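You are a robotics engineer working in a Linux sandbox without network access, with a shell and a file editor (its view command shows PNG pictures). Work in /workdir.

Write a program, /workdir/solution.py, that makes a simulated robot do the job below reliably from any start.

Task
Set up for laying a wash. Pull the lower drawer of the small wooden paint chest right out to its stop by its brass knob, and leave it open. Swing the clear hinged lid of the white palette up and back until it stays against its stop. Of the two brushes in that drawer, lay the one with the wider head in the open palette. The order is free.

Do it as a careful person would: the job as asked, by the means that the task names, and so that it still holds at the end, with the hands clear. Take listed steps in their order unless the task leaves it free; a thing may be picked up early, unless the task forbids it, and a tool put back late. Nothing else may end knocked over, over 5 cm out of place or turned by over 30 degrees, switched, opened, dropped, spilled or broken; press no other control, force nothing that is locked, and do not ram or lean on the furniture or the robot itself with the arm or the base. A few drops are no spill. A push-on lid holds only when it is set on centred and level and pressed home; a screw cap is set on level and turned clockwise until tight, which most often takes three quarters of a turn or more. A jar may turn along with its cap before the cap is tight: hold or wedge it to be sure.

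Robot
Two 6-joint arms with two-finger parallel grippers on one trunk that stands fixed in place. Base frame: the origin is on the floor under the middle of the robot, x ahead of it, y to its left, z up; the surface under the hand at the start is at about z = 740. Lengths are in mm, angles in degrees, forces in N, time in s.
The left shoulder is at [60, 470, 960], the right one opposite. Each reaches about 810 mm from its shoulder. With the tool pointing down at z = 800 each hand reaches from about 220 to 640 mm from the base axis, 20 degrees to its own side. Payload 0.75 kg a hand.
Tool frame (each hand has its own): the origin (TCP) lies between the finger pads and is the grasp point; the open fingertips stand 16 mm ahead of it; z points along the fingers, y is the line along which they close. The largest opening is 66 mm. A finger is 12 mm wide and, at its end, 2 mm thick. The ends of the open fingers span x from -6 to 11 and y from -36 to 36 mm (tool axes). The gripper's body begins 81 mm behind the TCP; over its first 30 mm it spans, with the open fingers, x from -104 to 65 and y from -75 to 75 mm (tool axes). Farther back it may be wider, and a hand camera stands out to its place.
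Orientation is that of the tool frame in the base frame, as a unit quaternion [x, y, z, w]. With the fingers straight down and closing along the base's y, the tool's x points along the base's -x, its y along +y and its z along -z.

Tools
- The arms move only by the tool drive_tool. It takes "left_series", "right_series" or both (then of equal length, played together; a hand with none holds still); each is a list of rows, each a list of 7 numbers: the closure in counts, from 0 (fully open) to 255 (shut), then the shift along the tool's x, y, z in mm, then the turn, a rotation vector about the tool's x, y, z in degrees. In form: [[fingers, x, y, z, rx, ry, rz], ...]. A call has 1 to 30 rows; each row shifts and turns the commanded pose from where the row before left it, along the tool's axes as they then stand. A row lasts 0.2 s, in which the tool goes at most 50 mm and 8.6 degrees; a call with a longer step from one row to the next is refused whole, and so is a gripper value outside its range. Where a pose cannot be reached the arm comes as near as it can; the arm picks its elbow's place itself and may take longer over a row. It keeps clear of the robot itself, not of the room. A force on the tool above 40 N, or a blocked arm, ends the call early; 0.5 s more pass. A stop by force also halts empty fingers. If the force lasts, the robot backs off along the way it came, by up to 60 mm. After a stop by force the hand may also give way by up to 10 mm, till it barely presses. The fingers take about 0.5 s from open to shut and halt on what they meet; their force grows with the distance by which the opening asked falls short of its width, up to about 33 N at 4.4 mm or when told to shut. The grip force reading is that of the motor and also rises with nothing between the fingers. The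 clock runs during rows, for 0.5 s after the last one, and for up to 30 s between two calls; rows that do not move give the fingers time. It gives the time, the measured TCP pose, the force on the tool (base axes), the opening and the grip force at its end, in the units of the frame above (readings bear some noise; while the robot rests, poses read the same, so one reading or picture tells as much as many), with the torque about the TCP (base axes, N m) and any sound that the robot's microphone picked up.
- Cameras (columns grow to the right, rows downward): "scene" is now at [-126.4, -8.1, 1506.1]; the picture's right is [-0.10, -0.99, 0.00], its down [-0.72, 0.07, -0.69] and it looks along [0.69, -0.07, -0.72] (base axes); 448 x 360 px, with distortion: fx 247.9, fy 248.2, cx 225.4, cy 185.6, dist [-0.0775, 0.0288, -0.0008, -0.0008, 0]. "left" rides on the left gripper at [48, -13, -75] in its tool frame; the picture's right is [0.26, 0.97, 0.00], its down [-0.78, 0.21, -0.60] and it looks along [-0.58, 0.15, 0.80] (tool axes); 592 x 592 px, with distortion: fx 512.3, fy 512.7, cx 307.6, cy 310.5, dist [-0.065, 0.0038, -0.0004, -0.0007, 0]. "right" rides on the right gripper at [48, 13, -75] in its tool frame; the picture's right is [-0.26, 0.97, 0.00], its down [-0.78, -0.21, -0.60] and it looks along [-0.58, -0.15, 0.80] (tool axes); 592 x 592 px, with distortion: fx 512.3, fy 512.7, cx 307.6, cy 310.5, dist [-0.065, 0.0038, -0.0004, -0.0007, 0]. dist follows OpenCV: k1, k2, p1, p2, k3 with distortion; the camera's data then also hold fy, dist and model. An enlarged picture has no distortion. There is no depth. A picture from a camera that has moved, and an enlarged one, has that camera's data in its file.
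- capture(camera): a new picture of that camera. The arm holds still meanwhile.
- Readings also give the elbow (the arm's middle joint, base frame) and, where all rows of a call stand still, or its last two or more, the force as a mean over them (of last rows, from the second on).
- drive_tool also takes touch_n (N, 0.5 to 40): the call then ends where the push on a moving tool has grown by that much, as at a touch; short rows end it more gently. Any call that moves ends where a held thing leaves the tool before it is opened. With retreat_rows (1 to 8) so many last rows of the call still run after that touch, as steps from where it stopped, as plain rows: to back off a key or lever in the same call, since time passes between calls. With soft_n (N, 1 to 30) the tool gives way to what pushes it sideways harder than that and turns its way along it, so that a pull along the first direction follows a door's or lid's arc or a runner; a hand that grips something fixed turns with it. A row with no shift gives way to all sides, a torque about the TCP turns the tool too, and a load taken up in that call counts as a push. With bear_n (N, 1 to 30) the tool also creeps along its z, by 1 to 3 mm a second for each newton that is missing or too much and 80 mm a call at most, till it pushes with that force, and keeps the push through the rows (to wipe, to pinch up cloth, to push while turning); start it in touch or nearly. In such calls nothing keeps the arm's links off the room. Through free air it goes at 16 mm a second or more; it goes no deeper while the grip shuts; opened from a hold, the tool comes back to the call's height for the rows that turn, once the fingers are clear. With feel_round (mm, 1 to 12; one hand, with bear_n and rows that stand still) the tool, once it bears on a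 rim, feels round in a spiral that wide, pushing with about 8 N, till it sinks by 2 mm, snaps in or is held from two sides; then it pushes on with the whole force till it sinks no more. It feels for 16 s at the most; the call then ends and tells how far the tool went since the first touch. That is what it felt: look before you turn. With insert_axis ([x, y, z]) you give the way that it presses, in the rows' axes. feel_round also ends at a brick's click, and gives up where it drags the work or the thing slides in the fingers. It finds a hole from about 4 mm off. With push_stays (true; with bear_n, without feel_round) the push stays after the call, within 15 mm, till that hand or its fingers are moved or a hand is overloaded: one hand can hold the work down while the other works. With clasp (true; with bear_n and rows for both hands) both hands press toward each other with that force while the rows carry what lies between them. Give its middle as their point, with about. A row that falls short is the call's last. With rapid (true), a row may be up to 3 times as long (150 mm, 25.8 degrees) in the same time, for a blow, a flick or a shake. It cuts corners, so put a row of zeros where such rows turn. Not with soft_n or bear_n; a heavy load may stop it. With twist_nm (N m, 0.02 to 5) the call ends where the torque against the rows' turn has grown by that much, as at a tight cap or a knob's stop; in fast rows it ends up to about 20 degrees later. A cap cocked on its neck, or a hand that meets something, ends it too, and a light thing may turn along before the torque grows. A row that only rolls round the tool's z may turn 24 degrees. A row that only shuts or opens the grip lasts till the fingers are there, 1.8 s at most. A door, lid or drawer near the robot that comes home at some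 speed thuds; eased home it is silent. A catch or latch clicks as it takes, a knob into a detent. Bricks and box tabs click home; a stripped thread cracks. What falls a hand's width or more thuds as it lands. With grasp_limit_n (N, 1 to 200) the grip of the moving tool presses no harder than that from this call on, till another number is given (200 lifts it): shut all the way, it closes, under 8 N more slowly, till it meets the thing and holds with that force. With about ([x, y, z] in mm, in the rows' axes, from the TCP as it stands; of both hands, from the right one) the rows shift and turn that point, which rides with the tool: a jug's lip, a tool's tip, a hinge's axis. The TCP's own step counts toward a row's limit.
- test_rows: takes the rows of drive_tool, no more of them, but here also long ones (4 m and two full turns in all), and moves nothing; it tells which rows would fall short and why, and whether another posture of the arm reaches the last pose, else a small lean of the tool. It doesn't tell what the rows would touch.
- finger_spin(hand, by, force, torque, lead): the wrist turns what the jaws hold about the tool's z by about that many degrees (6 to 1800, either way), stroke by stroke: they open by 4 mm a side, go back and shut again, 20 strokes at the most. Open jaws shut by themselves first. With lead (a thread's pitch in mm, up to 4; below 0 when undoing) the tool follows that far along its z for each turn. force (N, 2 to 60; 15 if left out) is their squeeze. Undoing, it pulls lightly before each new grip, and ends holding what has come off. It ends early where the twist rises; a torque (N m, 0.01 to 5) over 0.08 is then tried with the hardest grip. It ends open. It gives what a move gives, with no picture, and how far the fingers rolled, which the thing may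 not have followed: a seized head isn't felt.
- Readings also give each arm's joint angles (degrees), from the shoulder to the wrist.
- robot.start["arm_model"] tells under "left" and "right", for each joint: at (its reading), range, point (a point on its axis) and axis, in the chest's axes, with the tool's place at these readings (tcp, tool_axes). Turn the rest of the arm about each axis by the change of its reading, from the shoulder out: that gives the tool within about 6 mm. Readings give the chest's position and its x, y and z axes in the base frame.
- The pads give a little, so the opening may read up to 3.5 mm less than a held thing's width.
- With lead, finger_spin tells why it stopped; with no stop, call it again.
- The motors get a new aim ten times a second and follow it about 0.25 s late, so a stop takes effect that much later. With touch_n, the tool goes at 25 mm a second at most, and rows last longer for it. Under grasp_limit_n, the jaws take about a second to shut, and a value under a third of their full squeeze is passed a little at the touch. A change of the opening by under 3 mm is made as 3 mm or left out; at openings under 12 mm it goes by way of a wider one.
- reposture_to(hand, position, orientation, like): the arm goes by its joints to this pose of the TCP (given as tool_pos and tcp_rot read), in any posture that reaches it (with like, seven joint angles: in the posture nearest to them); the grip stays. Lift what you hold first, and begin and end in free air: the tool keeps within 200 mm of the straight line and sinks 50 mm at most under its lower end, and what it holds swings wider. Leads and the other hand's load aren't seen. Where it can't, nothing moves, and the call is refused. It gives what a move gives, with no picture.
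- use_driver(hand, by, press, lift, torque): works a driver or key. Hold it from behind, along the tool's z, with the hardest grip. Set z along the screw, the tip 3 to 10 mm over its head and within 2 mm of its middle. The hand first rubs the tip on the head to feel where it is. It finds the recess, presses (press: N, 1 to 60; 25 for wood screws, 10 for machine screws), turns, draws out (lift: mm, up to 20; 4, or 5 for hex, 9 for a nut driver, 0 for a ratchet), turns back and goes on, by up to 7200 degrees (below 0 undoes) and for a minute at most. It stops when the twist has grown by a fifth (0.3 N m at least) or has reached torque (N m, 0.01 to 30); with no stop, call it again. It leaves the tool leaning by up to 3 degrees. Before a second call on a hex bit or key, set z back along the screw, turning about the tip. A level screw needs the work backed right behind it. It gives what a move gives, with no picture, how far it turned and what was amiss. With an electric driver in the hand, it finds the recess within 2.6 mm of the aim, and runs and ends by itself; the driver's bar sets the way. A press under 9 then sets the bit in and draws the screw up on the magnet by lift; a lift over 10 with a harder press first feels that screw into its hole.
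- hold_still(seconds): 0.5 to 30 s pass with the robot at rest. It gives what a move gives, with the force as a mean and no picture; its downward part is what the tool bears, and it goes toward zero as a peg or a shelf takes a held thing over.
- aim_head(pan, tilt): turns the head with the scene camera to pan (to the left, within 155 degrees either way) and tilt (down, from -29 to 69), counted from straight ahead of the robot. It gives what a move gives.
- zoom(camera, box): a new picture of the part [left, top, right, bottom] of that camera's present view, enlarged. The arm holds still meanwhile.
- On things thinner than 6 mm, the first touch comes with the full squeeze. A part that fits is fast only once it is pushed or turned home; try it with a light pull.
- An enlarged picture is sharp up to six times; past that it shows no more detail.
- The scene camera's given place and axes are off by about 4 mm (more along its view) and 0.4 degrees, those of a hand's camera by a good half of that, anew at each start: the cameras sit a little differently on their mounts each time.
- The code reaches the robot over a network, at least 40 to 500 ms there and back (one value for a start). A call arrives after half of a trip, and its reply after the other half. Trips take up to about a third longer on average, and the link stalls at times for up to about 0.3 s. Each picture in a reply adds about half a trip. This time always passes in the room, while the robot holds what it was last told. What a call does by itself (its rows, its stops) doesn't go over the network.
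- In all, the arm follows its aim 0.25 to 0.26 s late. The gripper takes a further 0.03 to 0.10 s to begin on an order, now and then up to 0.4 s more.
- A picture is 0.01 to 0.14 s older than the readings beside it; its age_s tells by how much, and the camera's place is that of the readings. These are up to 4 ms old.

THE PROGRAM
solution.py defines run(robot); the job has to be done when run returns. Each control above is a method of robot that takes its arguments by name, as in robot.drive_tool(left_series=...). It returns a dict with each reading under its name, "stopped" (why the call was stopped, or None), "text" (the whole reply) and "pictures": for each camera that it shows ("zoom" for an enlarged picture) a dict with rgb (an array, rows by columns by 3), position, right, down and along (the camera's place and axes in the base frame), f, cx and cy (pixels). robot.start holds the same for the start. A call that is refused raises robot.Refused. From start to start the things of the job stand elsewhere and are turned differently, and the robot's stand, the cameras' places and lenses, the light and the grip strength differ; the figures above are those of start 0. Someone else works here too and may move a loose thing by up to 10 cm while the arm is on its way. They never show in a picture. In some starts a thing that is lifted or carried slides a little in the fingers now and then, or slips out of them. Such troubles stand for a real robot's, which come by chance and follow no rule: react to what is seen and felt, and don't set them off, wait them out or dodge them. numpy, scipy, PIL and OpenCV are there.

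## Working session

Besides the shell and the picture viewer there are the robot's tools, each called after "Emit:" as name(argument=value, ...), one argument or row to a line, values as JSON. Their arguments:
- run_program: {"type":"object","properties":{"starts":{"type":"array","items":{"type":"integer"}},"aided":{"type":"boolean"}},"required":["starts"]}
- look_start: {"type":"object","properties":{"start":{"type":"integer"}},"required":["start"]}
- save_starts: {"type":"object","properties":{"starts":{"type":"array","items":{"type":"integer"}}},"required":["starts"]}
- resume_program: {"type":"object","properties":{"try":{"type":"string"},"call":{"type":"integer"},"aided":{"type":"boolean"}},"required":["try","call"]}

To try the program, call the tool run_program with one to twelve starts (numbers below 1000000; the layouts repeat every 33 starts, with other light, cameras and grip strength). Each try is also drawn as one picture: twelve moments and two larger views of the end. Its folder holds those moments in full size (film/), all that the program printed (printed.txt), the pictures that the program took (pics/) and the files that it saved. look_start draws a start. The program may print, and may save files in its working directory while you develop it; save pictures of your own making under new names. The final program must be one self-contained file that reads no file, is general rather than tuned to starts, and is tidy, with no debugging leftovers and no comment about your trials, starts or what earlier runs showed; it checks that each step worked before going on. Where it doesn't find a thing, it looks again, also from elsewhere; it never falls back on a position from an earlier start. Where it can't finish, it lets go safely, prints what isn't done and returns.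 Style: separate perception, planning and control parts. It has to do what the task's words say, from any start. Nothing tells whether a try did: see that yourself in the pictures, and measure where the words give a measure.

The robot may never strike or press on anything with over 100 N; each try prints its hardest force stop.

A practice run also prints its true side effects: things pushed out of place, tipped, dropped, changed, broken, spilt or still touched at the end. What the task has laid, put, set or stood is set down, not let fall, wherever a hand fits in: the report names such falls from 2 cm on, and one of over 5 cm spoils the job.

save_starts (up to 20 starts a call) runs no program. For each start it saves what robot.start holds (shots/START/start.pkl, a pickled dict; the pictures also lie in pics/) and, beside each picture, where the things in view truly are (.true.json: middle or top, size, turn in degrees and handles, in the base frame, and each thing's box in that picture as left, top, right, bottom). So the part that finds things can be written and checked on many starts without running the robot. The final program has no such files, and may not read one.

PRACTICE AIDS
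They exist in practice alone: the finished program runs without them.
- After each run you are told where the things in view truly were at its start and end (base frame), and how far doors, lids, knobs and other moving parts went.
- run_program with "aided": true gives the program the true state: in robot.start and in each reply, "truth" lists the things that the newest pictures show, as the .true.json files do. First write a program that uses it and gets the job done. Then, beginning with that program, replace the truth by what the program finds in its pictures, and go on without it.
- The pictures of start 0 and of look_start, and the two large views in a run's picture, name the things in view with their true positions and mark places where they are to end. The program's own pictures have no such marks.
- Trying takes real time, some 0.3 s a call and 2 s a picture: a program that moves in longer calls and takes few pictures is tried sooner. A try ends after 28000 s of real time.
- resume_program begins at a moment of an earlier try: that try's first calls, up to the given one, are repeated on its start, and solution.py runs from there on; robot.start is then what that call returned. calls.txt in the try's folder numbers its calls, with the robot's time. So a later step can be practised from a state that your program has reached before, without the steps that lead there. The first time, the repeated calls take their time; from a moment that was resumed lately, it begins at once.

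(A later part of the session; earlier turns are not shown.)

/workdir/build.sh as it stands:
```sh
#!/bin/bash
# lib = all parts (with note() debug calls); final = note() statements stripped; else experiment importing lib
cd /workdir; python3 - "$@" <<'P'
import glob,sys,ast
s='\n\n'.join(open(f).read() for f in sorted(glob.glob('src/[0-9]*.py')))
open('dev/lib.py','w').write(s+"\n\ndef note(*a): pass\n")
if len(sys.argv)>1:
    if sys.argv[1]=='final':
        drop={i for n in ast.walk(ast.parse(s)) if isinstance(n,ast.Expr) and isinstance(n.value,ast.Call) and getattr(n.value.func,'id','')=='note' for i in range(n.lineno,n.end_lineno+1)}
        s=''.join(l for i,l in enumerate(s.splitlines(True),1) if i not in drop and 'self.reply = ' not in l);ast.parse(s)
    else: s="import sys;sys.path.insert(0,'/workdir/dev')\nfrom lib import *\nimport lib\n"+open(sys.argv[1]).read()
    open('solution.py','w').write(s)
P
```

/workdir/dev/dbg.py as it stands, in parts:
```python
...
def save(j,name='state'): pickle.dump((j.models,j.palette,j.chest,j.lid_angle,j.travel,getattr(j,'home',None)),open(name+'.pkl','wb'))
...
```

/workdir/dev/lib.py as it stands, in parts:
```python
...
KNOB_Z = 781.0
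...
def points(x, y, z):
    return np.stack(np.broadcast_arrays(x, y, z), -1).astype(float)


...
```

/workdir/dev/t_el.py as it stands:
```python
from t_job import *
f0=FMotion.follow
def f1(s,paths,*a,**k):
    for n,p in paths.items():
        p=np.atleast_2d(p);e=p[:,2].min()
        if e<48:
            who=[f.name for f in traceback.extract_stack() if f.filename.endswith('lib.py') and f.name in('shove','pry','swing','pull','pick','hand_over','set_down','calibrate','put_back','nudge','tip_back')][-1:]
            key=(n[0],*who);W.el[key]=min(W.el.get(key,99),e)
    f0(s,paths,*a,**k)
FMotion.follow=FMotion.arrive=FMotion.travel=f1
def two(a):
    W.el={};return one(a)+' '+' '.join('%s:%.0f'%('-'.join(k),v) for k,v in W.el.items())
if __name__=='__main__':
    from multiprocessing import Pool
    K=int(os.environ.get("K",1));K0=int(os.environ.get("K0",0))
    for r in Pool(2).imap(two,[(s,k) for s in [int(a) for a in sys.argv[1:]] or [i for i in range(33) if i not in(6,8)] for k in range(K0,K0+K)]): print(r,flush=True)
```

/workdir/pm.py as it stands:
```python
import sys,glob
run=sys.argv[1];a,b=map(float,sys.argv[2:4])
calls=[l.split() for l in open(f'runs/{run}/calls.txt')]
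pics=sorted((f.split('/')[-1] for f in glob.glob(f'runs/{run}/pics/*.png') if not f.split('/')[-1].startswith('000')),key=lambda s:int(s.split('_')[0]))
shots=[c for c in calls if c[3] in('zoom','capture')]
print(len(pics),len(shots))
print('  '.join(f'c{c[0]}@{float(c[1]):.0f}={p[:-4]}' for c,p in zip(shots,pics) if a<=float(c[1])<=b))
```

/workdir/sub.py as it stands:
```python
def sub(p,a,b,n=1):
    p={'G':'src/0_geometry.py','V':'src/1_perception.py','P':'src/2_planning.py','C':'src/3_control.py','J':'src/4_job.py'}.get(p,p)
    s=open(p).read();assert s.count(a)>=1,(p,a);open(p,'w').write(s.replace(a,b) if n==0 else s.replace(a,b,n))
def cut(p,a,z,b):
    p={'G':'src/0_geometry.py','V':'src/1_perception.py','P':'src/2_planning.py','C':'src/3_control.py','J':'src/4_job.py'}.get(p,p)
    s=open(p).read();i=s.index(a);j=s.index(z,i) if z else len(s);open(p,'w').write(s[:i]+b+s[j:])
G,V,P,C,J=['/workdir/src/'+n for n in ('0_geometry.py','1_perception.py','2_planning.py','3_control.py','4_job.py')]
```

```bash
cd /workdir; for s in 284 281 277 215 269; do echo == $s; grep "^K\|^plan\|TROUBLE\|noknob\|^shut" runs/110_start$s/notes.txt | tr '\n' ' ' | sed 's/ K /\nK /g' | cut -c1-190; echo; done
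```

```text
== 284
plan r22 [22.5 60.6 65.8 65.8 -16.3 -53.6] 
K 0 0 0 off [0.16 -2.9 -3.9] miss [-2.1 1.0 -2.8] w 19.8 g 23.6 ok 19.5 [-1 1 -3] [19 6 -10] ok 19.5 [-2 1 -3] [18 7 -11] dr 69.8  shut 0.00 
K 1 4 0 off [-0.72 -3.2 -3.8] miss [-1.6 1.1 -2.4] w 19.2 g 24.1 ok 19.2 [0 2 -2] [19 6 -14] ok 18.9 [0 2 -2] [18 7 -12] dr 68.6  shut 0.00 
K 2 0 4 off [-1.3 -3.2 -3.6] miss [-2.0 0.45 -3.2] w 21.1 g 23.8 ok 20.8 [-1 1 -3] [20 5 -12] ok 20.8 [-1 1 -3] [18 6 -11] dr 68.4  shut 0.00 
K 3 0 -4 off [0.22 -3.3 -3.7] miss [-1.2 0.70 -1.6] w 18.6 g 23.5 SLIP 0.00 [18 2 -9] [-6 -1 2] dr 0.00  shut 0.00 
K 4 4 4 off [-0.00 -3.4 -3.4] miss [2.7 1.1 4.7] w 19.5 g 23.9 ok 19.5 [0 1 5] [17 6 -3] ok 19.5 [0 2 5] [16 6 0] dr 73.2  shut 3.0 
K 5 -4 0 off [-2.1 -3.8 -3.7] miss [1.9 1.0 3.3] w 21.4 g 23.7 ok 21.4 [0 1 3] [17 7 -8] ok 21.4 [1 1 4] [17 7 -2] dr 74.5  shut 5.1 
K 6 0 0 off [-4.2 -4.0 -3.5] miss [1.7 0.85 2.0] w 20.8 g 24.0 ok 19.2 [0 1 2] [18 5 -4] ok 19.2 [-1 2 2] [16 7 -1] dr 79.3  shut 8.3 
K 7 4 -4 off [-7.7 -4.2 -3.9] miss [-1.8 0.60 -2.4] w 18.3 g 24.1 ok 18.0 [-1 1 -2] [18 5 -12] ok 18.0 [-1 1 -2] [17 6 -11] dr 77.1  shut 6.7 
K 8 4 0 off [-6.1 -4.6 -3.4] miss [-0.61 1.2 0.28] w 19.2 g 24.0 ok 19.2 [-1 1 0] [18 7 -9] ok 19.2 [0 1 0] [17 8 -8] dr 76.1  shut 6.2 
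K 9 0 4 off [-5.1 -4.7 -3.7] miss [-0.65 0.70 -1.3] w 21.4 g 24.7 ok 21.4 [0 1 -1] [20 6 -12] ok 21.4 [0 1 -1] [17 5 -11] dr 76.0  shut 5.8  

== 281
plan r28 [11.9 48.0 94.3 22.2 -25.8 -11.3] 
K 0 0 0 off [1.4 -0.72 -3.3] miss [-3.0 0.17 -4.0] w 18.9 g 33.7 SLIP 0.00 [13 1 -9] [-11 -2 2] dr 0.00  shut 0.00 
K 1 4 0 off [2.0 -0.43 -3.1] miss [-0.15 0.75 -0.80] w 19.2 g 33.2 ok 19.2 [0 1 -1] [18 4 -7] ok 18.9 [1 1 0] [15 2 -8] dr 69.0  shut 0.80 
K 2 0 4 off [0.54 -0.83 -3.0] miss [-0.54 0.55 -1.1] w 21.3 g 33.2 ok 21.3 [0 0 -1] [18 4 -8] ok 21.3 [1 1 -1] [16 3 -7] dr 69.7  shut 1.3 
K 3 0 -4 off [-0.07 -0.95 -3.2] miss [-0.48 0.20 -1.1] w 19.2 g 33.0 SLIP 0.00 [16 1 -10] [-10 -3 1] dr 0.90  shut 0.90 
K 4 4 4 off [0.55 -0.85 -3.2] miss [-0.20 0.70 -0.77] w 20.8 g 32.7 ok 19.2 [2 1 -1] [18 2 -10] ok 19.2 [2 1 -1] [16 2 -10] dr 71.2  shut 3.6 
K 5 -4 0 off [-1.9 -1.1 -3.0] miss [-0.80 -0.20 -0.48] w 20.2 g 33.0 SLIP 0.00 [2 1 -9] [-5 -1 1] dr 13.7  shut 10.6 
K 6 0 0 off [-8.0 -1.9 -3.4] miss [-0.43 0.43 -0.14] w 21.1 g 33.5 ok 21.1 [1 0 0] [17 2 -10] ok 21.1 [1 1 0] [16 4 -9] dr 78.8  shut 9.4 
K 7 4 -4 off [-7.1 -1.8 -3.2] miss [-1.3 0.01 -0.87] w 18.9 g 33.0 ok 18.9 [1 1 -1] [17 3 -8] ok 18.9 [1 1 -1] [16 3 -10] dr 77.5  shut 7.5 
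K 8 4 0 off [-5.7 -1.9 -2.9] miss [-0.14 0.36 -0.72] w 19.2 g 33.2 ok 19.2 [0 1 -1] [19 3 -9] ok 19.2 [1 1 0] [16 4 -8] dr 76.8  shut 8.7 
K 9 0 4 off [-7.1 -2.0 -3.0] miss [0.58 0.24 0.64] w 21.3 g 32.7 ok 21.3 [2 0 1] [16 2 -8] ok 21.3 [2 0 1] [16 3 -8] dr 76.8  shut 8.1  

== 277
plan r27 [35.4 50.6 89.7 55.2 -31.3 -37.4] 
K 0 0 0 off [9.1 -0.68 2.1] miss [0.12 -1.3 -0.83] w 21.1 g 33.7 ok 21.1 [0 -2 -1] [16 10 -10] ok 20.8 [2 -2 -1] [14 8 -11] dr 68.2  shut 0.10 
K 1 4 0 off [9.0 -0.34 1.9] miss [-0.29 -1.9 -1.4] w 19.2 g 33.0 ok 19.2 [3 -2 -2] [17 8 -11] ok 19.2 [2 -2 -2] [15 8 -11] dr 67.6  shut 0.00 
K 2 0 4 off [7.7 -0.01 2.2] miss [0.27 -2.1 -0.20] w 21.3 g 32.8 ok 21.3 [2 -2 0] [17 9 -10] ok 21.3 [3 -3 -1] [13 7 -10] dr 67.0  shut 0.00 
K 3 0 -4 off [8.5 0.07 2.0] miss [0.50 -1.6 -0.85] w 19.2 g 32.5 SLIP 0.00 [16 0 -8] [-10 -7 2] dr 0.00  shut -0.00 
K 4 4 4 off [10.5 0.78 1.9] miss [0.95 -1.3 -0.26] w 19.4 g 32.7 ok 19.2 [2 -2 0] [16 8 -9] ok 19.2 [2 -2 -1] [15 8 -10] dr 70.1  shut 0.50 
K 5 -4 0 off [9.5 0.85 1.9] miss [1.00 -2.2 0.56] w 20.8 g 33.1 ok 20.8 [2 -2 0] [16 9 -8] ok 20.8 [2 -2 0] [14 8 -7] dr 68.9  shut 0.00 
K 6 0 0 off [8.9 0.98 2.2] miss [0.30 -1.7 -1.1] w 20.8 g 33.0 ok 20.8 [0 -2 -1] [16 10 -9] ok 20.8 [2 -2 -2] [15 8 -10] dr 68.4  shut 0.00 
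K 7 4 -4 off [10.7 1.3 1.8] miss [-0.06 -1.6 -0.53] w 18.6 g 31.0 ok 18.6 [2 -1 -1] [16 9 -11] ok 18.6 [2 -2 -1] [14 9 -10] dr 68.3  shut 0.00 
K 8 4 0 off [10.1 1.3 2.0] miss [0.43 -1.5 -0.24] w 19.2 g 33.6 ok 19.2 [2 -2 0] [17 9 -10] ok 19.2 [2 -2 -1] [15 8 -10] dr 68.5  shut 0.00 
K 9 0 4 off [10.0 1.4 2.2] miss [-0.24 -1.4 -2.3] w 21.3 g 32.5 ok 21.3 [0 -2 -2] [17 11 -10] ok 21.3 [1 -2 -2] [14 8 -11] dr 68.5  shut 0.00  

== 215
plan r28 [12.9 47.6 95.2 23.7 -26.5 -11.9] 
K 0 0 0 off [6.4 -7.6 -3.5] miss [-0.09 0.53 -0.21] w 21.4 g 21.2 ok 21.4 [1 1 0] [15 4 -9] ok 21.4 [1 1 0] [15 3 -9] dr 68.8  shut 0.00 
K 1 4 0 off [7.4 -7.6 -3.8] miss [0.76 0.90 0.04] w 18.8 g 21.0 ok 18.8 [1 1 1] [16 4 -6] ok 18.8 [1 1 1] [14 4 -7] dr 70.3  shut 1.2 
K 2 0 4 off [5.4 -8.0 -3.5] miss [-0.70 0.33 -1.1] w 21.4 g 20.6 ok 21.4 [0 0 -1] [16 3 -9] ok 21.4 [1 0 0] [14 4 -8] dr 69.7  shut 1.0 
K 3 0 -4 off [6.8 -8.2 -3.9] miss [-0.60 0.63 -0.50] w 19.1 g 20.9 ok 19.1 [1 1 0] [16 3 -9] ok 19.1 [1 1 0] [14 3 -8] dr 69.5  shut 0.00 
K 4 4 4 off [6.8 -8.3 -3.6] miss [0.15 0.87 0.46] w 19.5 g 21.3 ok 19.5 [1 1 1] [16 4 -9] ok 19.5 [1 1 1] [15 2 -8] dr 69.7  shut 1.0 
K 5 -4 0 off [5.6 -8.5 -3.6] miss [-1.9 -0.00 -3.2] w 17.8 g 21.2 ok 17.5 [0 0 -3] [15 2 -11] ok 17.2 [0 0 -3] [15 3 -12] dr 67.6  shut 0.00 
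K 6 0 0 off [7.2 -8.4 -3.7] miss [0.25 0.60 0.30] w 21.4 g 20.5 ok 21.4 [1 1 0] [16 3 -7] ok 21.1 [1 1 0] [13 2 -7] dr 70.0  shut 2.9 
K 7 4 -4 off [4.5 -8.8 -3.9] miss [0.21 1.0 -0.88] w 18.5 g 21.3 ok 18.5 [-1 1 -1] [16 4 -8] ok 18.5 [0 1 0] [15 3 -9] dr 73.3  shut 3.8 
K 8 4 0 off [3.7 -9.1 -3.6] miss [-0.41 0.71 -1.4] w 19.1 g 21.0 ok 19.1 [1 1 -1] [17 3 -10] ok 19.1 [1 1 -1] [14 2 -9] dr 72.5  shut 3.5 
K 9 0 4 off [3.5 -9.4 -3.6] miss [-0.12 0.79 0.43] w 21.4 g 21.0 ok 21.4 [1 1 1] [16 3 -6] ok 21.4 [2 1 1] [14 3 -6] dr 71.5  shut 2.5  

== 269
plan r27 [31.3 43.6 106.8 38.4 -36.0 -19.5] 
K 0 0 0 off [-1.5 1.9 -0.61] miss [0.04 -0.40 -2.2] w 20.2 g 32.9 ok 20.2 [0 0 -2] [16 7 -13] ok 20.2 [1 0 -2] [14 6 -13] dr 68.6  shut 0.00 
K 1 4 0 off [-1.4 2.1 -0.44] miss [0.24 -0.10 0.49] w 19.2 g 32.5 ok 19.2 [2 0 0] [15 7 -7] ok 19.2 [3 1 1] [14 6 -4] dr 66.9  shut 0.00 
K 2 0 4 off [-1.8 2.4 -0.56] miss [0.36 -0.89 0.34] w 21.3 g 33.2 ok 21.3 [1 0 0] [15 7 -11] ok 21.3 [2 0 1] [14 7 -3] dr 68.2  shut 0.00 
K 3 0 -4 off [-2.0 2.4 -0.49] miss [0.10 -0.61 0.17] w 19.7 g 33.5 SLIP 0.00 [12 0 -5] [-1 -1 3] dr 0.90  shut 0.90 
K 4 4 4 off [-2.8 2.8 -0.43] miss [0.14 -0.57 -0.08] w 21.1 g 32.9 ok 21.1 [0 0 0] [15 8 -10] ok 20.8 [2 0 0] [14 9 -10] dr 69.1  shut 2.9 
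K 5 -4 0 off [-4.7 2.4 -0.40] miss [-1.5 -1.1 -3.4] w 17.6 g 32.7 SLIP 0.00 [15 0 -4] [0 -2 -2] dr 2.5  shut 2.5 
K 6 0 0 off [-3.9 2.6 -0.64] miss [-0.07 -0.77 0.51] w 21.1 g 33.4 ok 21.1 [3 -1 0] [16 7 -7] ok 21.1 [2 0 1] [13 9 -6] dr 70.1  shut 2.1 
K 7 4 -4 off [-2.8 2.6 -0.69] miss [-0.03 -0.26 -2.6] w 18.1 g 33.1 ok 18.1 [-2 0 -2] [15 8 -8] ok 18.1 [-1 0 -2] [13 9 -8] dr 72.4  shut 5.2 
K 8 4 0 off [-6.4 2.3 -0.58] miss [-0.15 -0.26 -0.02] w 19.2 g 32.8 ok 19.2 [3 0 0] [15 8 -10] ok 19.2 [3 1 0] [14 7 -5] dr 72.1  shut 4.7 
K 9 0 4 off [-5.2 2.5 -0.60] miss [1.3 -0.53 1.5] w 21.3 g 32.8 ok 21.3 [3 0 1] [15 6 -9] ok 21.3 [4 0 2] [12 7 -1] dr 72.2  shut 4.5  
```

```bash
cd /workdir; PYTHONPATH=. python3 -c "
from sub import *
sub(P,'points(-travels - 3, 0, KNOB_Z))','points(-travels, 0, KNOB_Z + 2.5))')"; ./build.sh; cd dev; timeout 570 python3 t_el.py > /tmp/el_new2.txt 2>&1; grep -c Done /tmp/el_new2.txt; diff <(sed 's/Done.*//' /tmp/el_new.txt) <(sed 's/Done.*//' /tmp/el_new2.txt)
```

```text
31
```

```bash
cd /workdir; ./build.sh final; python3 -c "import solution"; mkdir -p bak/ctx13b; cp src/*.py bak/ctx13b/; cp solution.py bak/solution_ctx13b.py
```

```text
(no output)
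```

Emit:
run_program(
  starts=[293,294,295,296,297,298,299,300,301,302,303,304],
)

```text
start 293: the program ran to its end; ended at 791 s after 268 calls; force stops 0; side effects: none; picture: runs/111_start293/film.png
truly, at the start (base frame, mm): lower paint drawer middle [784.0, -241.0, 769.0], slid to 0.0 (shut 0.0, open 155.0); palette lid middle [476.0, 153.0, 784.0], turned to -0.0 degrees (shut 0.0, open 109.0); palette middle [475.0, 156.0, 756.0], turned -65.0 degrees
truly, at the end (base frame, mm): lower paint drawer middle [628.0, -256.0, 769.0], slid to 153.4 (shut 0.0, open 155.0); palette lid middle [401.0, 320.0, 853.0], turned to 109.0 degrees (shut 0.0, open 109.0); wide wash brush middle [460.0, 144.0, 751.0], turned 180.0 degrees; palette middle [476.0, 156.0, 756.0], turned -65.0 degrees
truly, parts that move: lower paint drawer slides from 0 (shut) to 155 (open) mm: 0 at the start, 0 to 155 on the way, 153.4 at the end; palette lid turns from 0 (shut) to 109 (open) degrees: -0 at the start, -0 to 109 on the way, 109 at the end; upper paint drawer slides from 0 (shut) to 155 (open) mm: 0 at the start, 0 to 0 on the way, 0 at the end
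Done.

start 294: the program ran to its end; ended at 869 s after 312 calls; force stops 1, the hardest at 45 N; side effects: none; picture: runs/111_start294/film.png
truly, at the start (base frame, mm): lower paint drawer middle [785.0, -240.0, 769.0], slid to 0.0 (shut 0.0, open 155.0); palette lid middle [411.0, 72.0, 784.0], turned to -0.0 degrees (shut 0.0, open 109.0); palette middle [408.0, 72.0, 756.0], turned 3.0 degrees
truly, at the end (base frame, mm): lower paint drawer middle [628.0, -255.0, 769.0], slid to 154.1 (shut 0.0, open 155.0); palette lid middle [259.0, 20.0, 853.0], turned to 109.0 degrees (shut 0.0, open 109.0); wide wash brush middle [426.0, 81.0, 751.0], turned -49.0 degrees; palette middle [423.0, 97.0, 756.0], turned 25.0 degrees
truly, parts that move: lower paint drawer slides from 0 (shut) to 155 (open) mm: 0 at the start, 0 to 155 on the way, 154.1 at the end; palette lid turns from 0 (shut) to 109 (open) degrees: -0 at the start, -0 to 109 on the way, 109 at the end; upper paint drawer slides from 0 (shut) to 155 (open) mm: 0 at the start, 0 to 0 on the way, 0 at the end; dryer switch slides from 0 (shut) to 12 (open) mm: 0 at the start, 0 to 0 on the way, 0 at the end
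Trouble: stopped in row 13 (left hand): the force on the tool passed its limit at 45 N (the readings are from after the stop); the commanded pose is now the measured one
Done.

start 295: the program ran to its end; ended at 922 s after 324 calls; force stops 0; side effects: none; picture: runs/111_start295/film.png
truly, at the start (base frame, mm): lower paint drawer middle [834.0, -241.0, 769.0], slid to 0.0 (shut 0.0, open 155.0); palette lid middle [556.0, 156.0, 784.0], turned to -0.0 degrees (shut 0.0, open 109.0); palette middle [555.0, 159.0, 756.0], turned -62.0 degrees
truly, at the end (base frame, mm): lower paint drawer middle [678.0, -255.0, 769.0], slid to 154.2 (shut 0.0, open 155.0); palette lid middle [473.0, 320.0, 853.0], turned to 109.0 degrees (shut 0.0, open 109.0); wide wash brush middle [537.0, 156.0, 750.0], turned -3.0 degrees; palette middle [556.0, 160.0, 756.0], turned -62.0 degrees
truly, parts that move: lower paint drawer slides from 0 (shut) to 155 (open) mm: 0 at the start, 0 to 155 on the way, 154.2 at the end; palette lid turns from 0 (shut) to 109 (open) degrees: -0 at the start, -0 to 109 on the way, 109 at the end; upper paint drawer slides from 0 (shut) to 155 (open) mm: 0 at the start, 0 to 0 on the way, 0 at the end
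Trouble: the brush has slid in the fingers
Trouble: stopped in row 4 (right hand): the held thing left the tool; the commanded pose is now the measured one
Done.

start 296: the program ran to its end; ended at 1186 s after 371 calls; force stops 0; side effects: none; picture: runs/111_start296/film.png
truly, at the start (base frame, mm): lower paint drawer middle [784.0, -191.0, 769.0], slid to 0.0 (shut 0.0, open 155.0); palette lid middle [444.0, 141.0, 784.0], turned to -0.0 degrees (shut 0.0, open 109.0); palette middle [444.0, 138.0, 756.0], turned 83.0 degrees
truly, at the end (base frame, mm): lower paint drawer middle [628.0, -207.0, 769.0], slid to 155.0 (shut 0.0, open 155.0); palette lid middle [472.0, -27.0, 853.0], turned to 109.0 degrees (shut 0.0, open 109.0); wide wash brush middle [443.0, 153.0, 750.0], turned 161.0 degrees; palette middle [432.0, 149.0, 756.0], turned 103.0 degrees
truly, parts that move: lower paint drawer slides from 0 (shut) to 155 (open) mm: 0 at the start, 0 to 155 on the way, 155 at the end; palette lid turns from 0 (shut) to 109 (open) degrees: -0 at the start, -0 to 109 on the way, 109 at the end; upper paint drawer slides from 0 (shut) to 155 (open) mm: 0 at the start, 0 to 0 on the way, 0 at the end
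Trouble: a hand is held up on its way
Trouble: the brush has slid in the fingers
Trouble: the brush has slid in the fingers
Done.

start 297: the program ran to its end; ended at 788 s after 275 calls; force stops 0; side effects: none; picture: runs/111_start297/film.png
truly, at the start (base frame, mm): lower paint drawer middle [834.0, -291.0, 769.0], slid to 0.0 (shut 0.0, open 155.0); palette lid middle [444.0, -77.0, 784.0], turned to -0.0 degrees (shut 0.0, open 109.0); palette middle [447.0, -77.0, 756.0], turned 175.0 degrees
truly, at the end (base frame, mm): lower paint drawer middle [676.0, -305.0, 769.0], slid to 154.3 (shut 0.0, open 155.0); palette lid middle [575.0, -125.0, 853.0], turned to 109.0 degrees (shut 0.0, open 109.0); wide wash brush middle [419.0, -35.0, 750.0], turned -140.0 degrees; palette middle [407.0, -60.0, 756.0], turned 159.0 degrees
truly, parts that move: lower paint drawer slides from 0 (shut) to 155 (open) mm: 0 at the start, 0 to 155 on the way, 154.3 at the end; palette lid turns from 0 (shut) to 109 (open) degrees: -0 at the start, -0 to 109 on the way, 109 at the end; upper paint drawer slides from 0 (shut) to 155 (open) mm: 0 at the start, 0 to 0 on the way, 0 at the end
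Trouble: stopped in row 18 (right hand): the held thing left the tool; the commanded pose is now the measured one
Done.

start 298: the program ran to its end; ended at 805 s after 265 calls; force stops 0; side effects: none; picture: runs/111_start298/film.png
truly, at the start (base frame, mm): lower paint drawer middle [734.0, -291.0, 769.0], slid to 0.0 (shut 0.0, open 155.0); palette lid middle [421.0, 100.0, 784.0], turned to -0.0 degrees (shut 0.0, open 109.0); palette middle [419.0, 103.0, 756.0], turned -55.0 degrees
truly, at the end (base frame, mm): lower paint drawer middle [578.0, -305.0, 769.0], slid to 153.2 (shut 0.0, open 155.0); palette lid middle [332.0, 256.0, 853.0], turned to 109.0 degrees (shut 0.0, open 109.0); wide wash brush middle [410.0, 95.0, 752.0], turned -119.0 degrees; palette middle [425.0, 102.0, 756.0], turned -59.0 degrees
truly, parts that move: lower paint drawer slides from 0 (shut) to 155 (open) mm: 0 at the start, 0 to 155 on the way, 153.2 at the end; palette lid turns from 0 (shut) to 109 (open) degrees: -0 at the start, -0 to 109 on the way, 109 at the end; upper paint drawer slides from 0 (shut) to 155 (open) mm: 0 at the start, 0 to 0 on the way, 0 at the end; easel frame turns from 0 (shut) to 7 (open) degrees: 0 at the start, 0 to 0 on the way, 0 at the end
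Done.

start 299: the program ran to its end; ended at 675 s after 254 calls; force stops 0; side effects: none; picture: runs/111_start299/film.png
truly, at the start (base frame, mm): lower paint drawer middle [784.0, -241.0, 769.0], slid to 0.0 (shut 0.0, open 155.0); palette lid middle [386.0, 110.0, 784.0], turned to -0.0 degrees (shut 0.0, open 109.0); palette middle [389.0, 111.0, 756.0], turned -172.0 degrees
truly, at the end (base frame, mm): lower paint drawer middle [628.0, -255.0, 769.0], slid to 153.7 (shut 0.0, open 155.0); palette lid middle [559.0, 174.0, 853.0], turned to 109.0 degrees (shut 0.0, open 109.0); wide wash brush middle [383.0, 130.0, 750.0], turned -99.0 degrees; palette middle [390.0, 109.0, 756.0], turned -159.0 degrees
truly, parts that move: lower paint drawer slides from 0 (shut) to 155 (open) mm: 0 at the start, 0 to 155 on the way, 153.7 at the end; palette lid turns from 0 (shut) to 109 (open) degrees: -0 at the start, -0 to 109 on the way, 109 at the end; upper paint drawer slides from 0 (shut) to 155 (open) mm: 0 at the start, 0 to 0 on the way, 0 at the end
Done.

start 300: the program ran to its end; ended at 843 s after 298 calls; force stops 0; side effects: none; picture: runs/111_start300/film.png
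truly, at the start (base frame, mm): lower paint drawer middle [734.0, -241.0, 769.0], slid to 0.0 (shut 0.0, open 155.0); palette lid middle [391.0, 177.0, 784.0], turned to -0.0 degrees (shut 0.0, open 109.0); palette middle [392.0, 180.0, 756.0], turned -113.0 degrees
truly, at the end (base frame, mm): lower paint drawer middle [578.0, -255.0, 769.0], slid to 154.8 (shut 0.0, open 155.0); palette lid middle [496.0, 339.0, 853.0], turned to 109.0 degrees (shut 0.0, open 109.0); wide wash brush middle [384.0, 197.0, 750.0], turned 146.0 degrees; palette middle [397.0, 188.0, 756.0], turned -123.0 degrees
truly, parts that move: lower paint drawer slides from 0 (shut) to 155 (open) mm: 0 at the start, 0 to 155 on the way, 154.8 at the end; palette lid turns from 0 (shut) to 109 (open) degrees: -0 at the start, -0 to 109 on the way, 109 at the end; upper paint drawer slides from 0 (shut) to 155 (open) mm: 0 at the start, 0 to 0 on the way, 0 at the end; easel frame turns from 0 (shut) to 7 (open) degrees: 0 at the start, 0 to 0 on the way, 0 at the end
Done.

start 301: the program ran to its end; ended at 867 s after 305 calls; force stops 0; side effects: none; picture: runs/111_start301/film.png
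truly, at the start (base frame, mm): lower paint drawer middle [784.0, -291.0, 769.0], slid to 0.0 (shut 0.0, open 155.0); palette lid middle [336.0, 19.0, 784.0], turned to -0.0 degrees (shut 0.0, open 109.0); palette middle [339.0, 19.0, 756.0], turned -178.0 degrees
truly, at the end (base frame, mm): lower paint drawer middle [628.0, -304.0, 769.0], slid to 154.2 (shut 0.0, open 155.0); palette lid middle [534.0, 93.0, 853.0], turned to 109.0 degrees (shut 0.0, open 109.0); wide wash brush middle [358.0, 34.0, 751.0], turned -48.0 degrees; palette middle [368.0, 20.0, 756.0], turned -156.0 degrees
truly, parts that move: lower paint drawer slides from 0 (shut) to 155 (open) mm: 0 at the start, 0 to 155 on the way, 154.2 at the end; palette lid turns from 0 (shut) to 109 (open) degrees: -0 at the start, -0 to 109 on the way, 109 at the end; upper paint drawer slides from 0 (shut) to 155 (open) mm: 0 at the start, 0 to 0 on the way, 0 at the end
Trouble: stopped in row 9 (right hand): the held thing left the tool; the commanded pose is now the measured one
Trouble: stopped in row 10 (right hand): the held thing left the tool; the commanded pose is now the measured one
Done.

start 302: the program ran to its end; ended at 842 s after 298 calls; force stops 0; side effects: none; picture: runs/111_start302/film.png
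truly, at the start (base frame, mm): lower paint drawer middle [684.0, -241.0, 769.0], slid to 0.0 (shut 0.0, open 155.0); palette lid middle [397.0, 212.0, 784.0], turned to -0.0 degrees (shut 0.0, open 109.0); palette middle [396.0, 215.0, 756.0], turned -65.0 degrees
truly, at the end (base frame, mm): lower paint drawer middle [528.0, -255.0, 769.0], slid to 153.0 (shut 0.0, open 155.0); palette lid middle [363.0, 387.0, 853.0], turned to 109.0 degrees (shut 0.0, open 109.0); wide wash brush middle [384.0, 208.0, 751.0], turned 162.0 degrees; palette middle [399.0, 210.0, 756.0], turned -79.0 degrees; pencil middle [590.0, 640.0, 744.0], turned -172.0 degrees
truly, parts that move: lower paint drawer slides from 0 (shut) to 155 (open) mm: 0 at the start, 0 to 155 on the way, 153 at the end; palette lid turns from 0 (shut) to 109 (open) degrees: -0 at the start, -0 to 109 on the way, 109 at the end; upper paint drawer slides from 0 (shut) to 155 (open) mm: 0 at the start, 0 to 0 on the way, 0 at the end; easel frame turns from 0 (shut) to 7 (open) degrees: 0 at the start, 0 to 0 on the way, 0 at the end
Done.

start 303: the program ran to its end; ended at 235 s after 80 calls; force stops 0; side effects: lower drawer was not taken as far as it goes; picture: runs/111_start303/film.png
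truly, at the start (base frame, mm): lower paint drawer middle [796.0, 385.0, 769.0], slid to 0.0 (shut 0.0, open 155.0); palette lid middle [290.0, 368.0, 784.0], turned to -0.0 degrees (shut 0.0, open 109.0); palette middle [291.0, 366.0, 756.0], turned 107.0 degrees
truly, at the end (base frame, mm): lower paint drawer middle [796.0, 385.0, 769.0], slid to 0.0 (shut 0.0, open 155.0); palette lid middle [291.0, 370.0, 784.0], turned to -0.0 degrees (shut 0.0, open 109.0); palette middle [292.0, 367.0, 756.0], turned 107.0 degrees; sponge middle [361.0, 813.0, 756.0]
truly, parts that move: lower paint drawer slides from 0 (shut) to 155 (open) mm: 0 at the start, 0 to 0 on the way, 0 at the end; palette lid turns from 0 (shut) to 109 (open) degrees: -0 at the start, -0 to -0 on the way, -0 at the end; upper paint drawer slides from 0 (shut) to 155 (open) mm: 0 at the start, 0 to 0 on the way, 0 at the end
Trouble: the palette is wedged under the robot's deck
Not done: the lid is not open; the drawer is not at its stop; the wide brush is not in the palette

start 304: the program ran to its end; ended at 1005 s after 334 calls; force stops 0; side effects: none; picture: runs/111_start304/film.png
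truly, at the start (base frame, mm): lower paint drawer middle [784.0, -191.0, 769.0], slid to 0.0 (shut 0.0, open 155.0); palette lid middle [405.0, 184.0, 784.0], turned to -0.0 degrees (shut 0.0, open 109.0); palette middle [405.0, 181.0, 756.0], turned 90.0 degrees
truly, at the end (base frame, mm): lower paint drawer middle [624.0, -209.0, 769.0], slid to 155.0 (shut 0.0, open 155.0); palette lid middle [348.0, 32.0, 853.0], turned to 109.0 degrees (shut 0.0, open 109.0); wide wash brush middle [425.0, 188.0, 751.0], turned 148.0 degrees; palette middle [417.0, 199.0, 756.0], turned 68.0 degrees
truly, parts that move: lower paint drawer slides from 0 (shut) to 155 (open) mm: 0 at the start, 0 to 155 on the way, 155 at the end; palette lid turns from 0 (shut) to 109 (open) degrees: -0 at the start, -0 to 109 on the way, 109 at the end; upper paint drawer slides from 0 (shut) to 155 (open) mm: 0 at the start, 0 to 0 on the way, 0 at the end
Done.
```

```bash
cd /workdir; python3 - <<'E'
from PIL import Image,ImageDraw
W=Image.new('RGB',(4*500,3*400))
for i,s in enumerate(range(293,305)):
    im=Image.open(f'runs/111_start{s}/film.png').convert('RGB').crop((70,600,570,1000));ImageDraw.Draw(im).text((5,5),str(s),fill='red');W.paste(im,((i%4)*500,(i//4)*400))
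W.save('/tmp/ends.png')
E
for s in 295 297 301 296; do echo == $s; python3 pm.py 111_start$s 330 1200 | sed 's/  /\n/g' | sed 's/c[0-9]*@//' | tr '\n' ' ' | sed 's/_zoom//g'; echo; done
```

```text
== 295
103 103 330=143 331=144 331=145 332=146 345=150 356=156 366=160 374=164 416=176 416=177 416=178 416=179_scene 417=180 418=181 418=182 437=189_right 438=190 458=198 464=200 470=203 474=205 477=207 496=214 496=215 496=216 496=217 497=218 497=219 518=227_right 594=251 632=263 633=264 633=265 633=266 634=267 662=275 663=276 663=277 663=278 664=279 664=280 664=281 675=285_right 687=289_right 704=295_left 721=300_left 722=301 723=302 723=303 724=305 771=319_right 839=338 879=351 915=364 915=365 915=366 916=367 916=368 916=369 917=370 
== 297
93 93 345=138 345=139 346=140_scene 347=141 348=142 348=143 370=149 383=154 412=163 446=174 446=175 447=176_scene 448=177 448=178 449=179 471=188_right 471=189 487=194 492=196 498=199 503=201 506=203 508=205 530=213 531=214 531=215 532=216 533=217 544=221 552=224 565=230 573=233 603=241 604=242 604=243 604=244 605=245 605=246 626=254_right 666=269 666=270 667=271 667=272 668=273 668=274 690=282_right 739=299 779=312 780=313 780=314 781=315 781=316 781=317 782=318 
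== 301
104 104 361=139 362=140 362=141_scene 363=142 364=143 364=144 386=150 400=155 430=166 462=175 463=176 463=177_scene 464=178 465=179 465=180 468=181 477=184 484=187 494=192 502=195 514=199 576=216 576=217 576=218 577=219_scene 578=220 578=221 579=222 596=228_right 596=229 617=238 622=240 627=242 632=244 634=246 637=248 662=257 662=258 663=259 663=260 664=261 664=262 678=267_right 718=283 718=284 719=285 719=286 719=287 720=288 734=293_right 772=308 772=309 772=310 773=311 773=312 773=313 795=321_right 826=333 859=345 860=346 860=347 860=348 861=349 861=350 862=351 
== 296
116 116 337=130 338=131 338=132_scene 339=133 340=134 340=135 366=141 378=146 436=164 436=165 437=166_scene 438=167 439=168 439=169 460=175 472=180 504=190 535=199 536=200 536=201_scene 537=202 538=203 538=204 560=209 572=215 632=231 633=232 633=233_scene 634=234 635=235 636=236 637=237 646=240 662=246 674=251 690=255 743=269 744=270 744=271 744=272_scene 746=273 747=274 747=275 768=282_right 768=283 786=290 792=292 797=294 802=296 805=298 827=305 828=307 828=308 828=309 829=310 829=311 845=316_right 932=338 960=348 961=349 961=350 962=351 962=352 1007=360 1041=370 1041=371 1042=372 1042=373 1043=374 1101=387 1148=402 1178=411 1179=412 1179=413 1179=414 1180=415 1180=416 1181=418 
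```

View /tmp/ends.png

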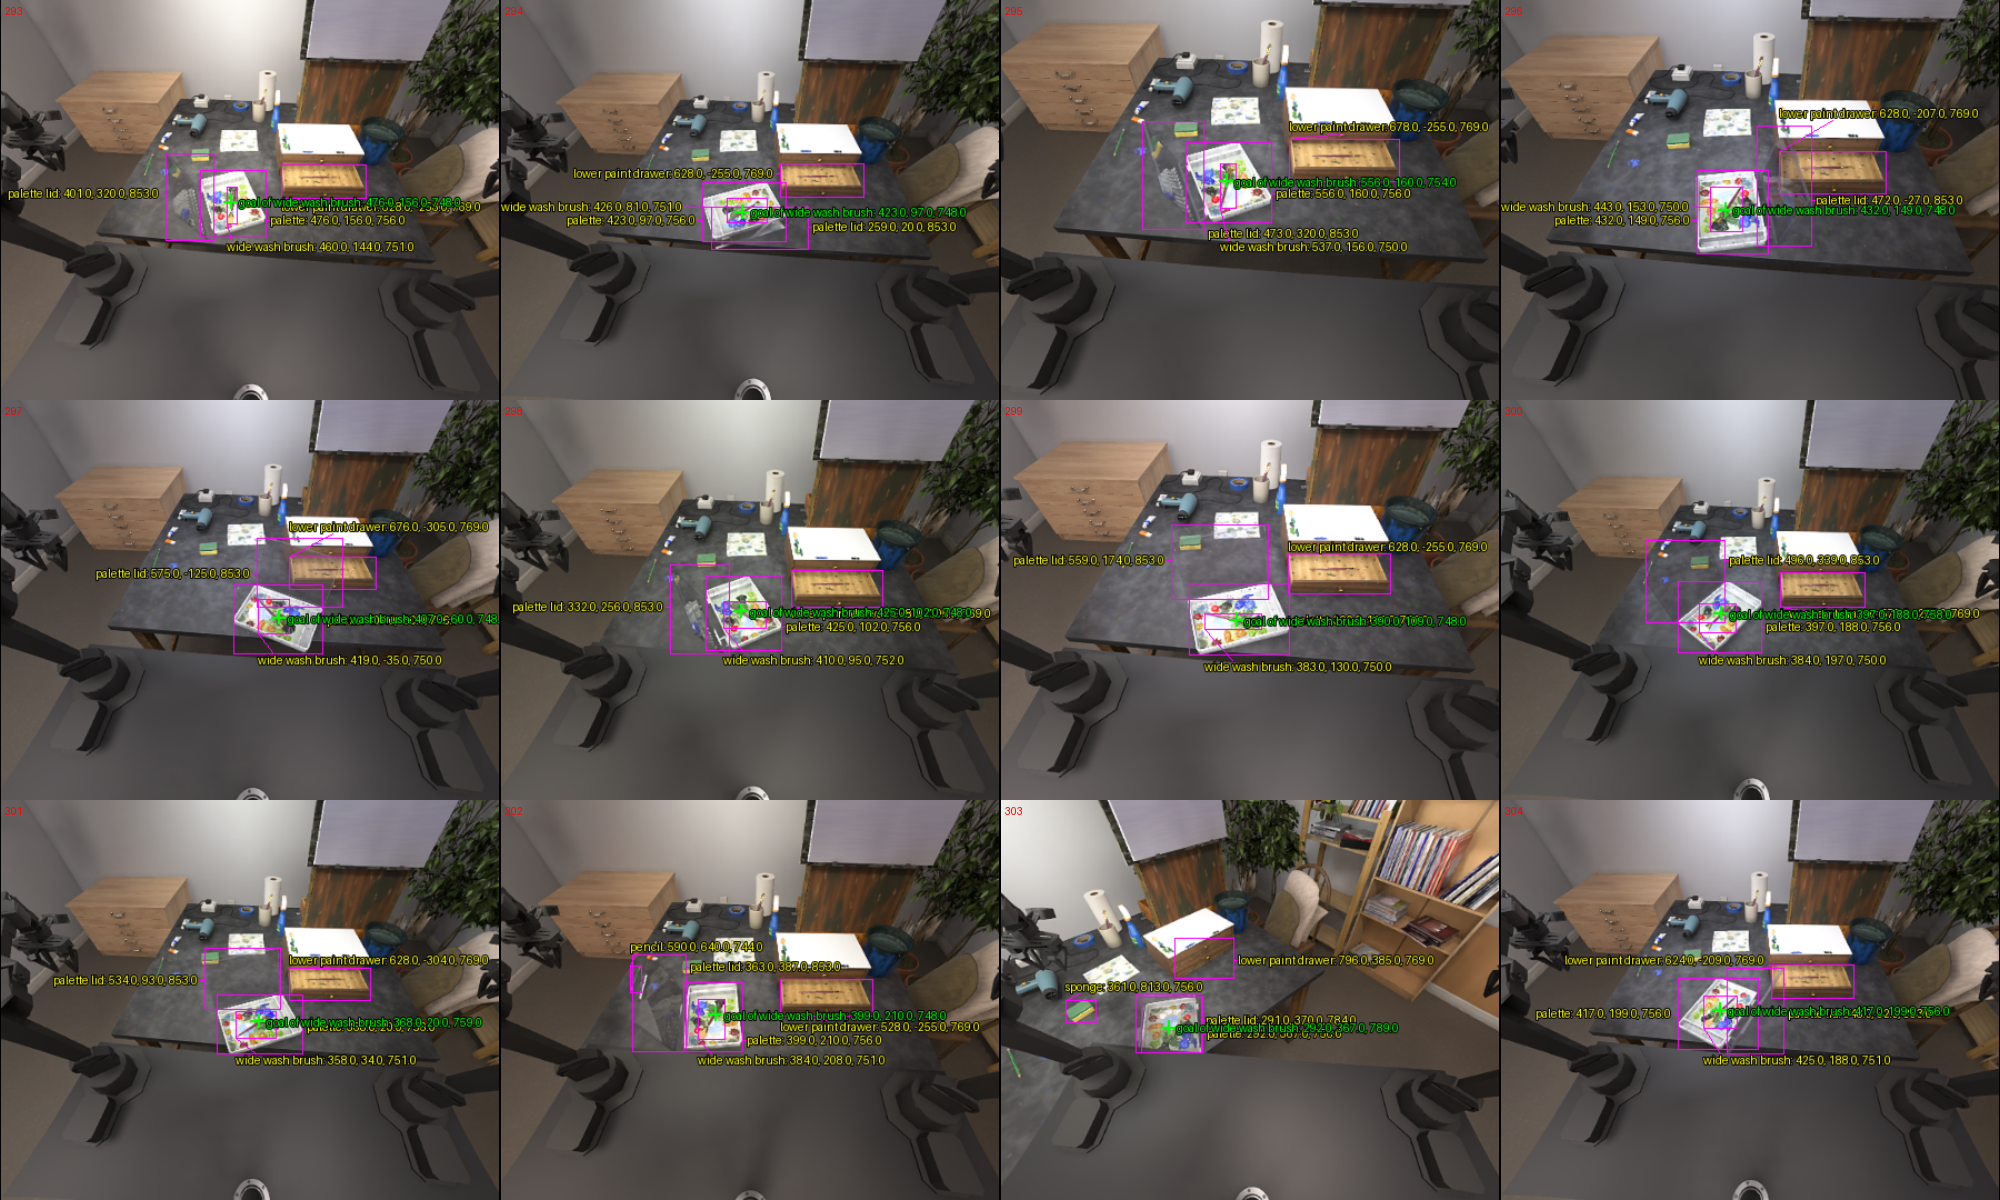

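```bash
cd /workdir; python3 - <<'E'
import glob
from PIL import Image,ImageDraw
L=[(297,254),(297,274),(297,282),(301,267),(301,288),(301,293),(301,313),(301,321),(295,227),(295,251),(295,280),(295,319)]
w,h=448,360;W=Image.new('RGB',(4*w,3*h))
for i,(s,n) in enumerate(L):
    f=glob.glob(f'runs/111_start{s}/pics/{n:03d}_*.png')[0];im=Image.open(f).convert('RGB');im.thumbnail((w,h));ImageDraw.Draw(im).text((4,4),f'{s} {n}',fill='yellow');W.paste(im,((i%4)*w,(i//4)*h))
W.save('/tmp/m.png')
E
awk '$2>620&&$2<668' runs/111_start297/calls.txt | tr '\n' ';'; echo; awk '$2>676&&$2<774' runs/111_start301/calls.txt | tr '\n' ';'
```

```text
210 620.9 s drive_tool;211 623.2 s drive_tool;212 625.7 s drive_tool;213 625.9 s capture;214 627.6 s drive_tool;215 631.7 s drive_tool;216 634.1 s drive_tool;217 636.4 s drive_tool;218 638.8 s drive_tool;219 642.3 s drive_tool;220 644.1 s drive_tool;221 648.7 s drive_tool;222 651.1 s drive_tool;223 653.4 s drive_tool;224 655.9 s drive_tool;225 660.4 s drive_tool;226 665.8 s drive_tool;227 666.0 s zoom;228 666.5 s zoom;229 666.9 s zoom;230 667.3 s zoom;231 667.6 s zoom;
223 678.1 s drive_tool;224 678.4 s capture;225 680.0 s drive_tool;226 684.1 s drive_tool;227 686.6 s drive_tool;228 689.0 s drive_tool;229 691.4 s drive_tool;230 695.1 s drive_tool;231 696.6 s drive_tool;232 699.6 s drive_tool;233 701.9 s drive_tool;234 703.4 s drive_tool;235 708.9 s drive_tool;236 713.0 s drive_tool;237 718.0 s drive_tool;238 718.2 s zoom;239 718.5 s zoom;240 718.8 s zoom;241 719.1 s zoom;242 719.4 s zoom;243 719.7 s zoom;244 722.5 s drive_tool;245 726.9 s drive_tool;246 732.0 s drive_tool;247 734.3 s drive_tool;248 734.5 s capture;249 736.1 s drive_tool;250 740.3 s drive_tool;251 742.6 s drive_tool;252 744.9 s drive_tool;253 747.2 s drive_tool;254 750.9 s drive_tool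;255 752.5 s drive_tool;256 755.6 s drive_tool;257 758.0 s drive_tool;258 759.5 s drive_tool;259 761.8 s drive_tool;260 766.2 s drive_tool;261 771.4 s drive_tool;262 771.6 s zoom;263 772.0 s zoom;264 772.3 s zoom;265 772.6 s zoom;266 772.9 s zoom;267 773.2 s zoom;
```

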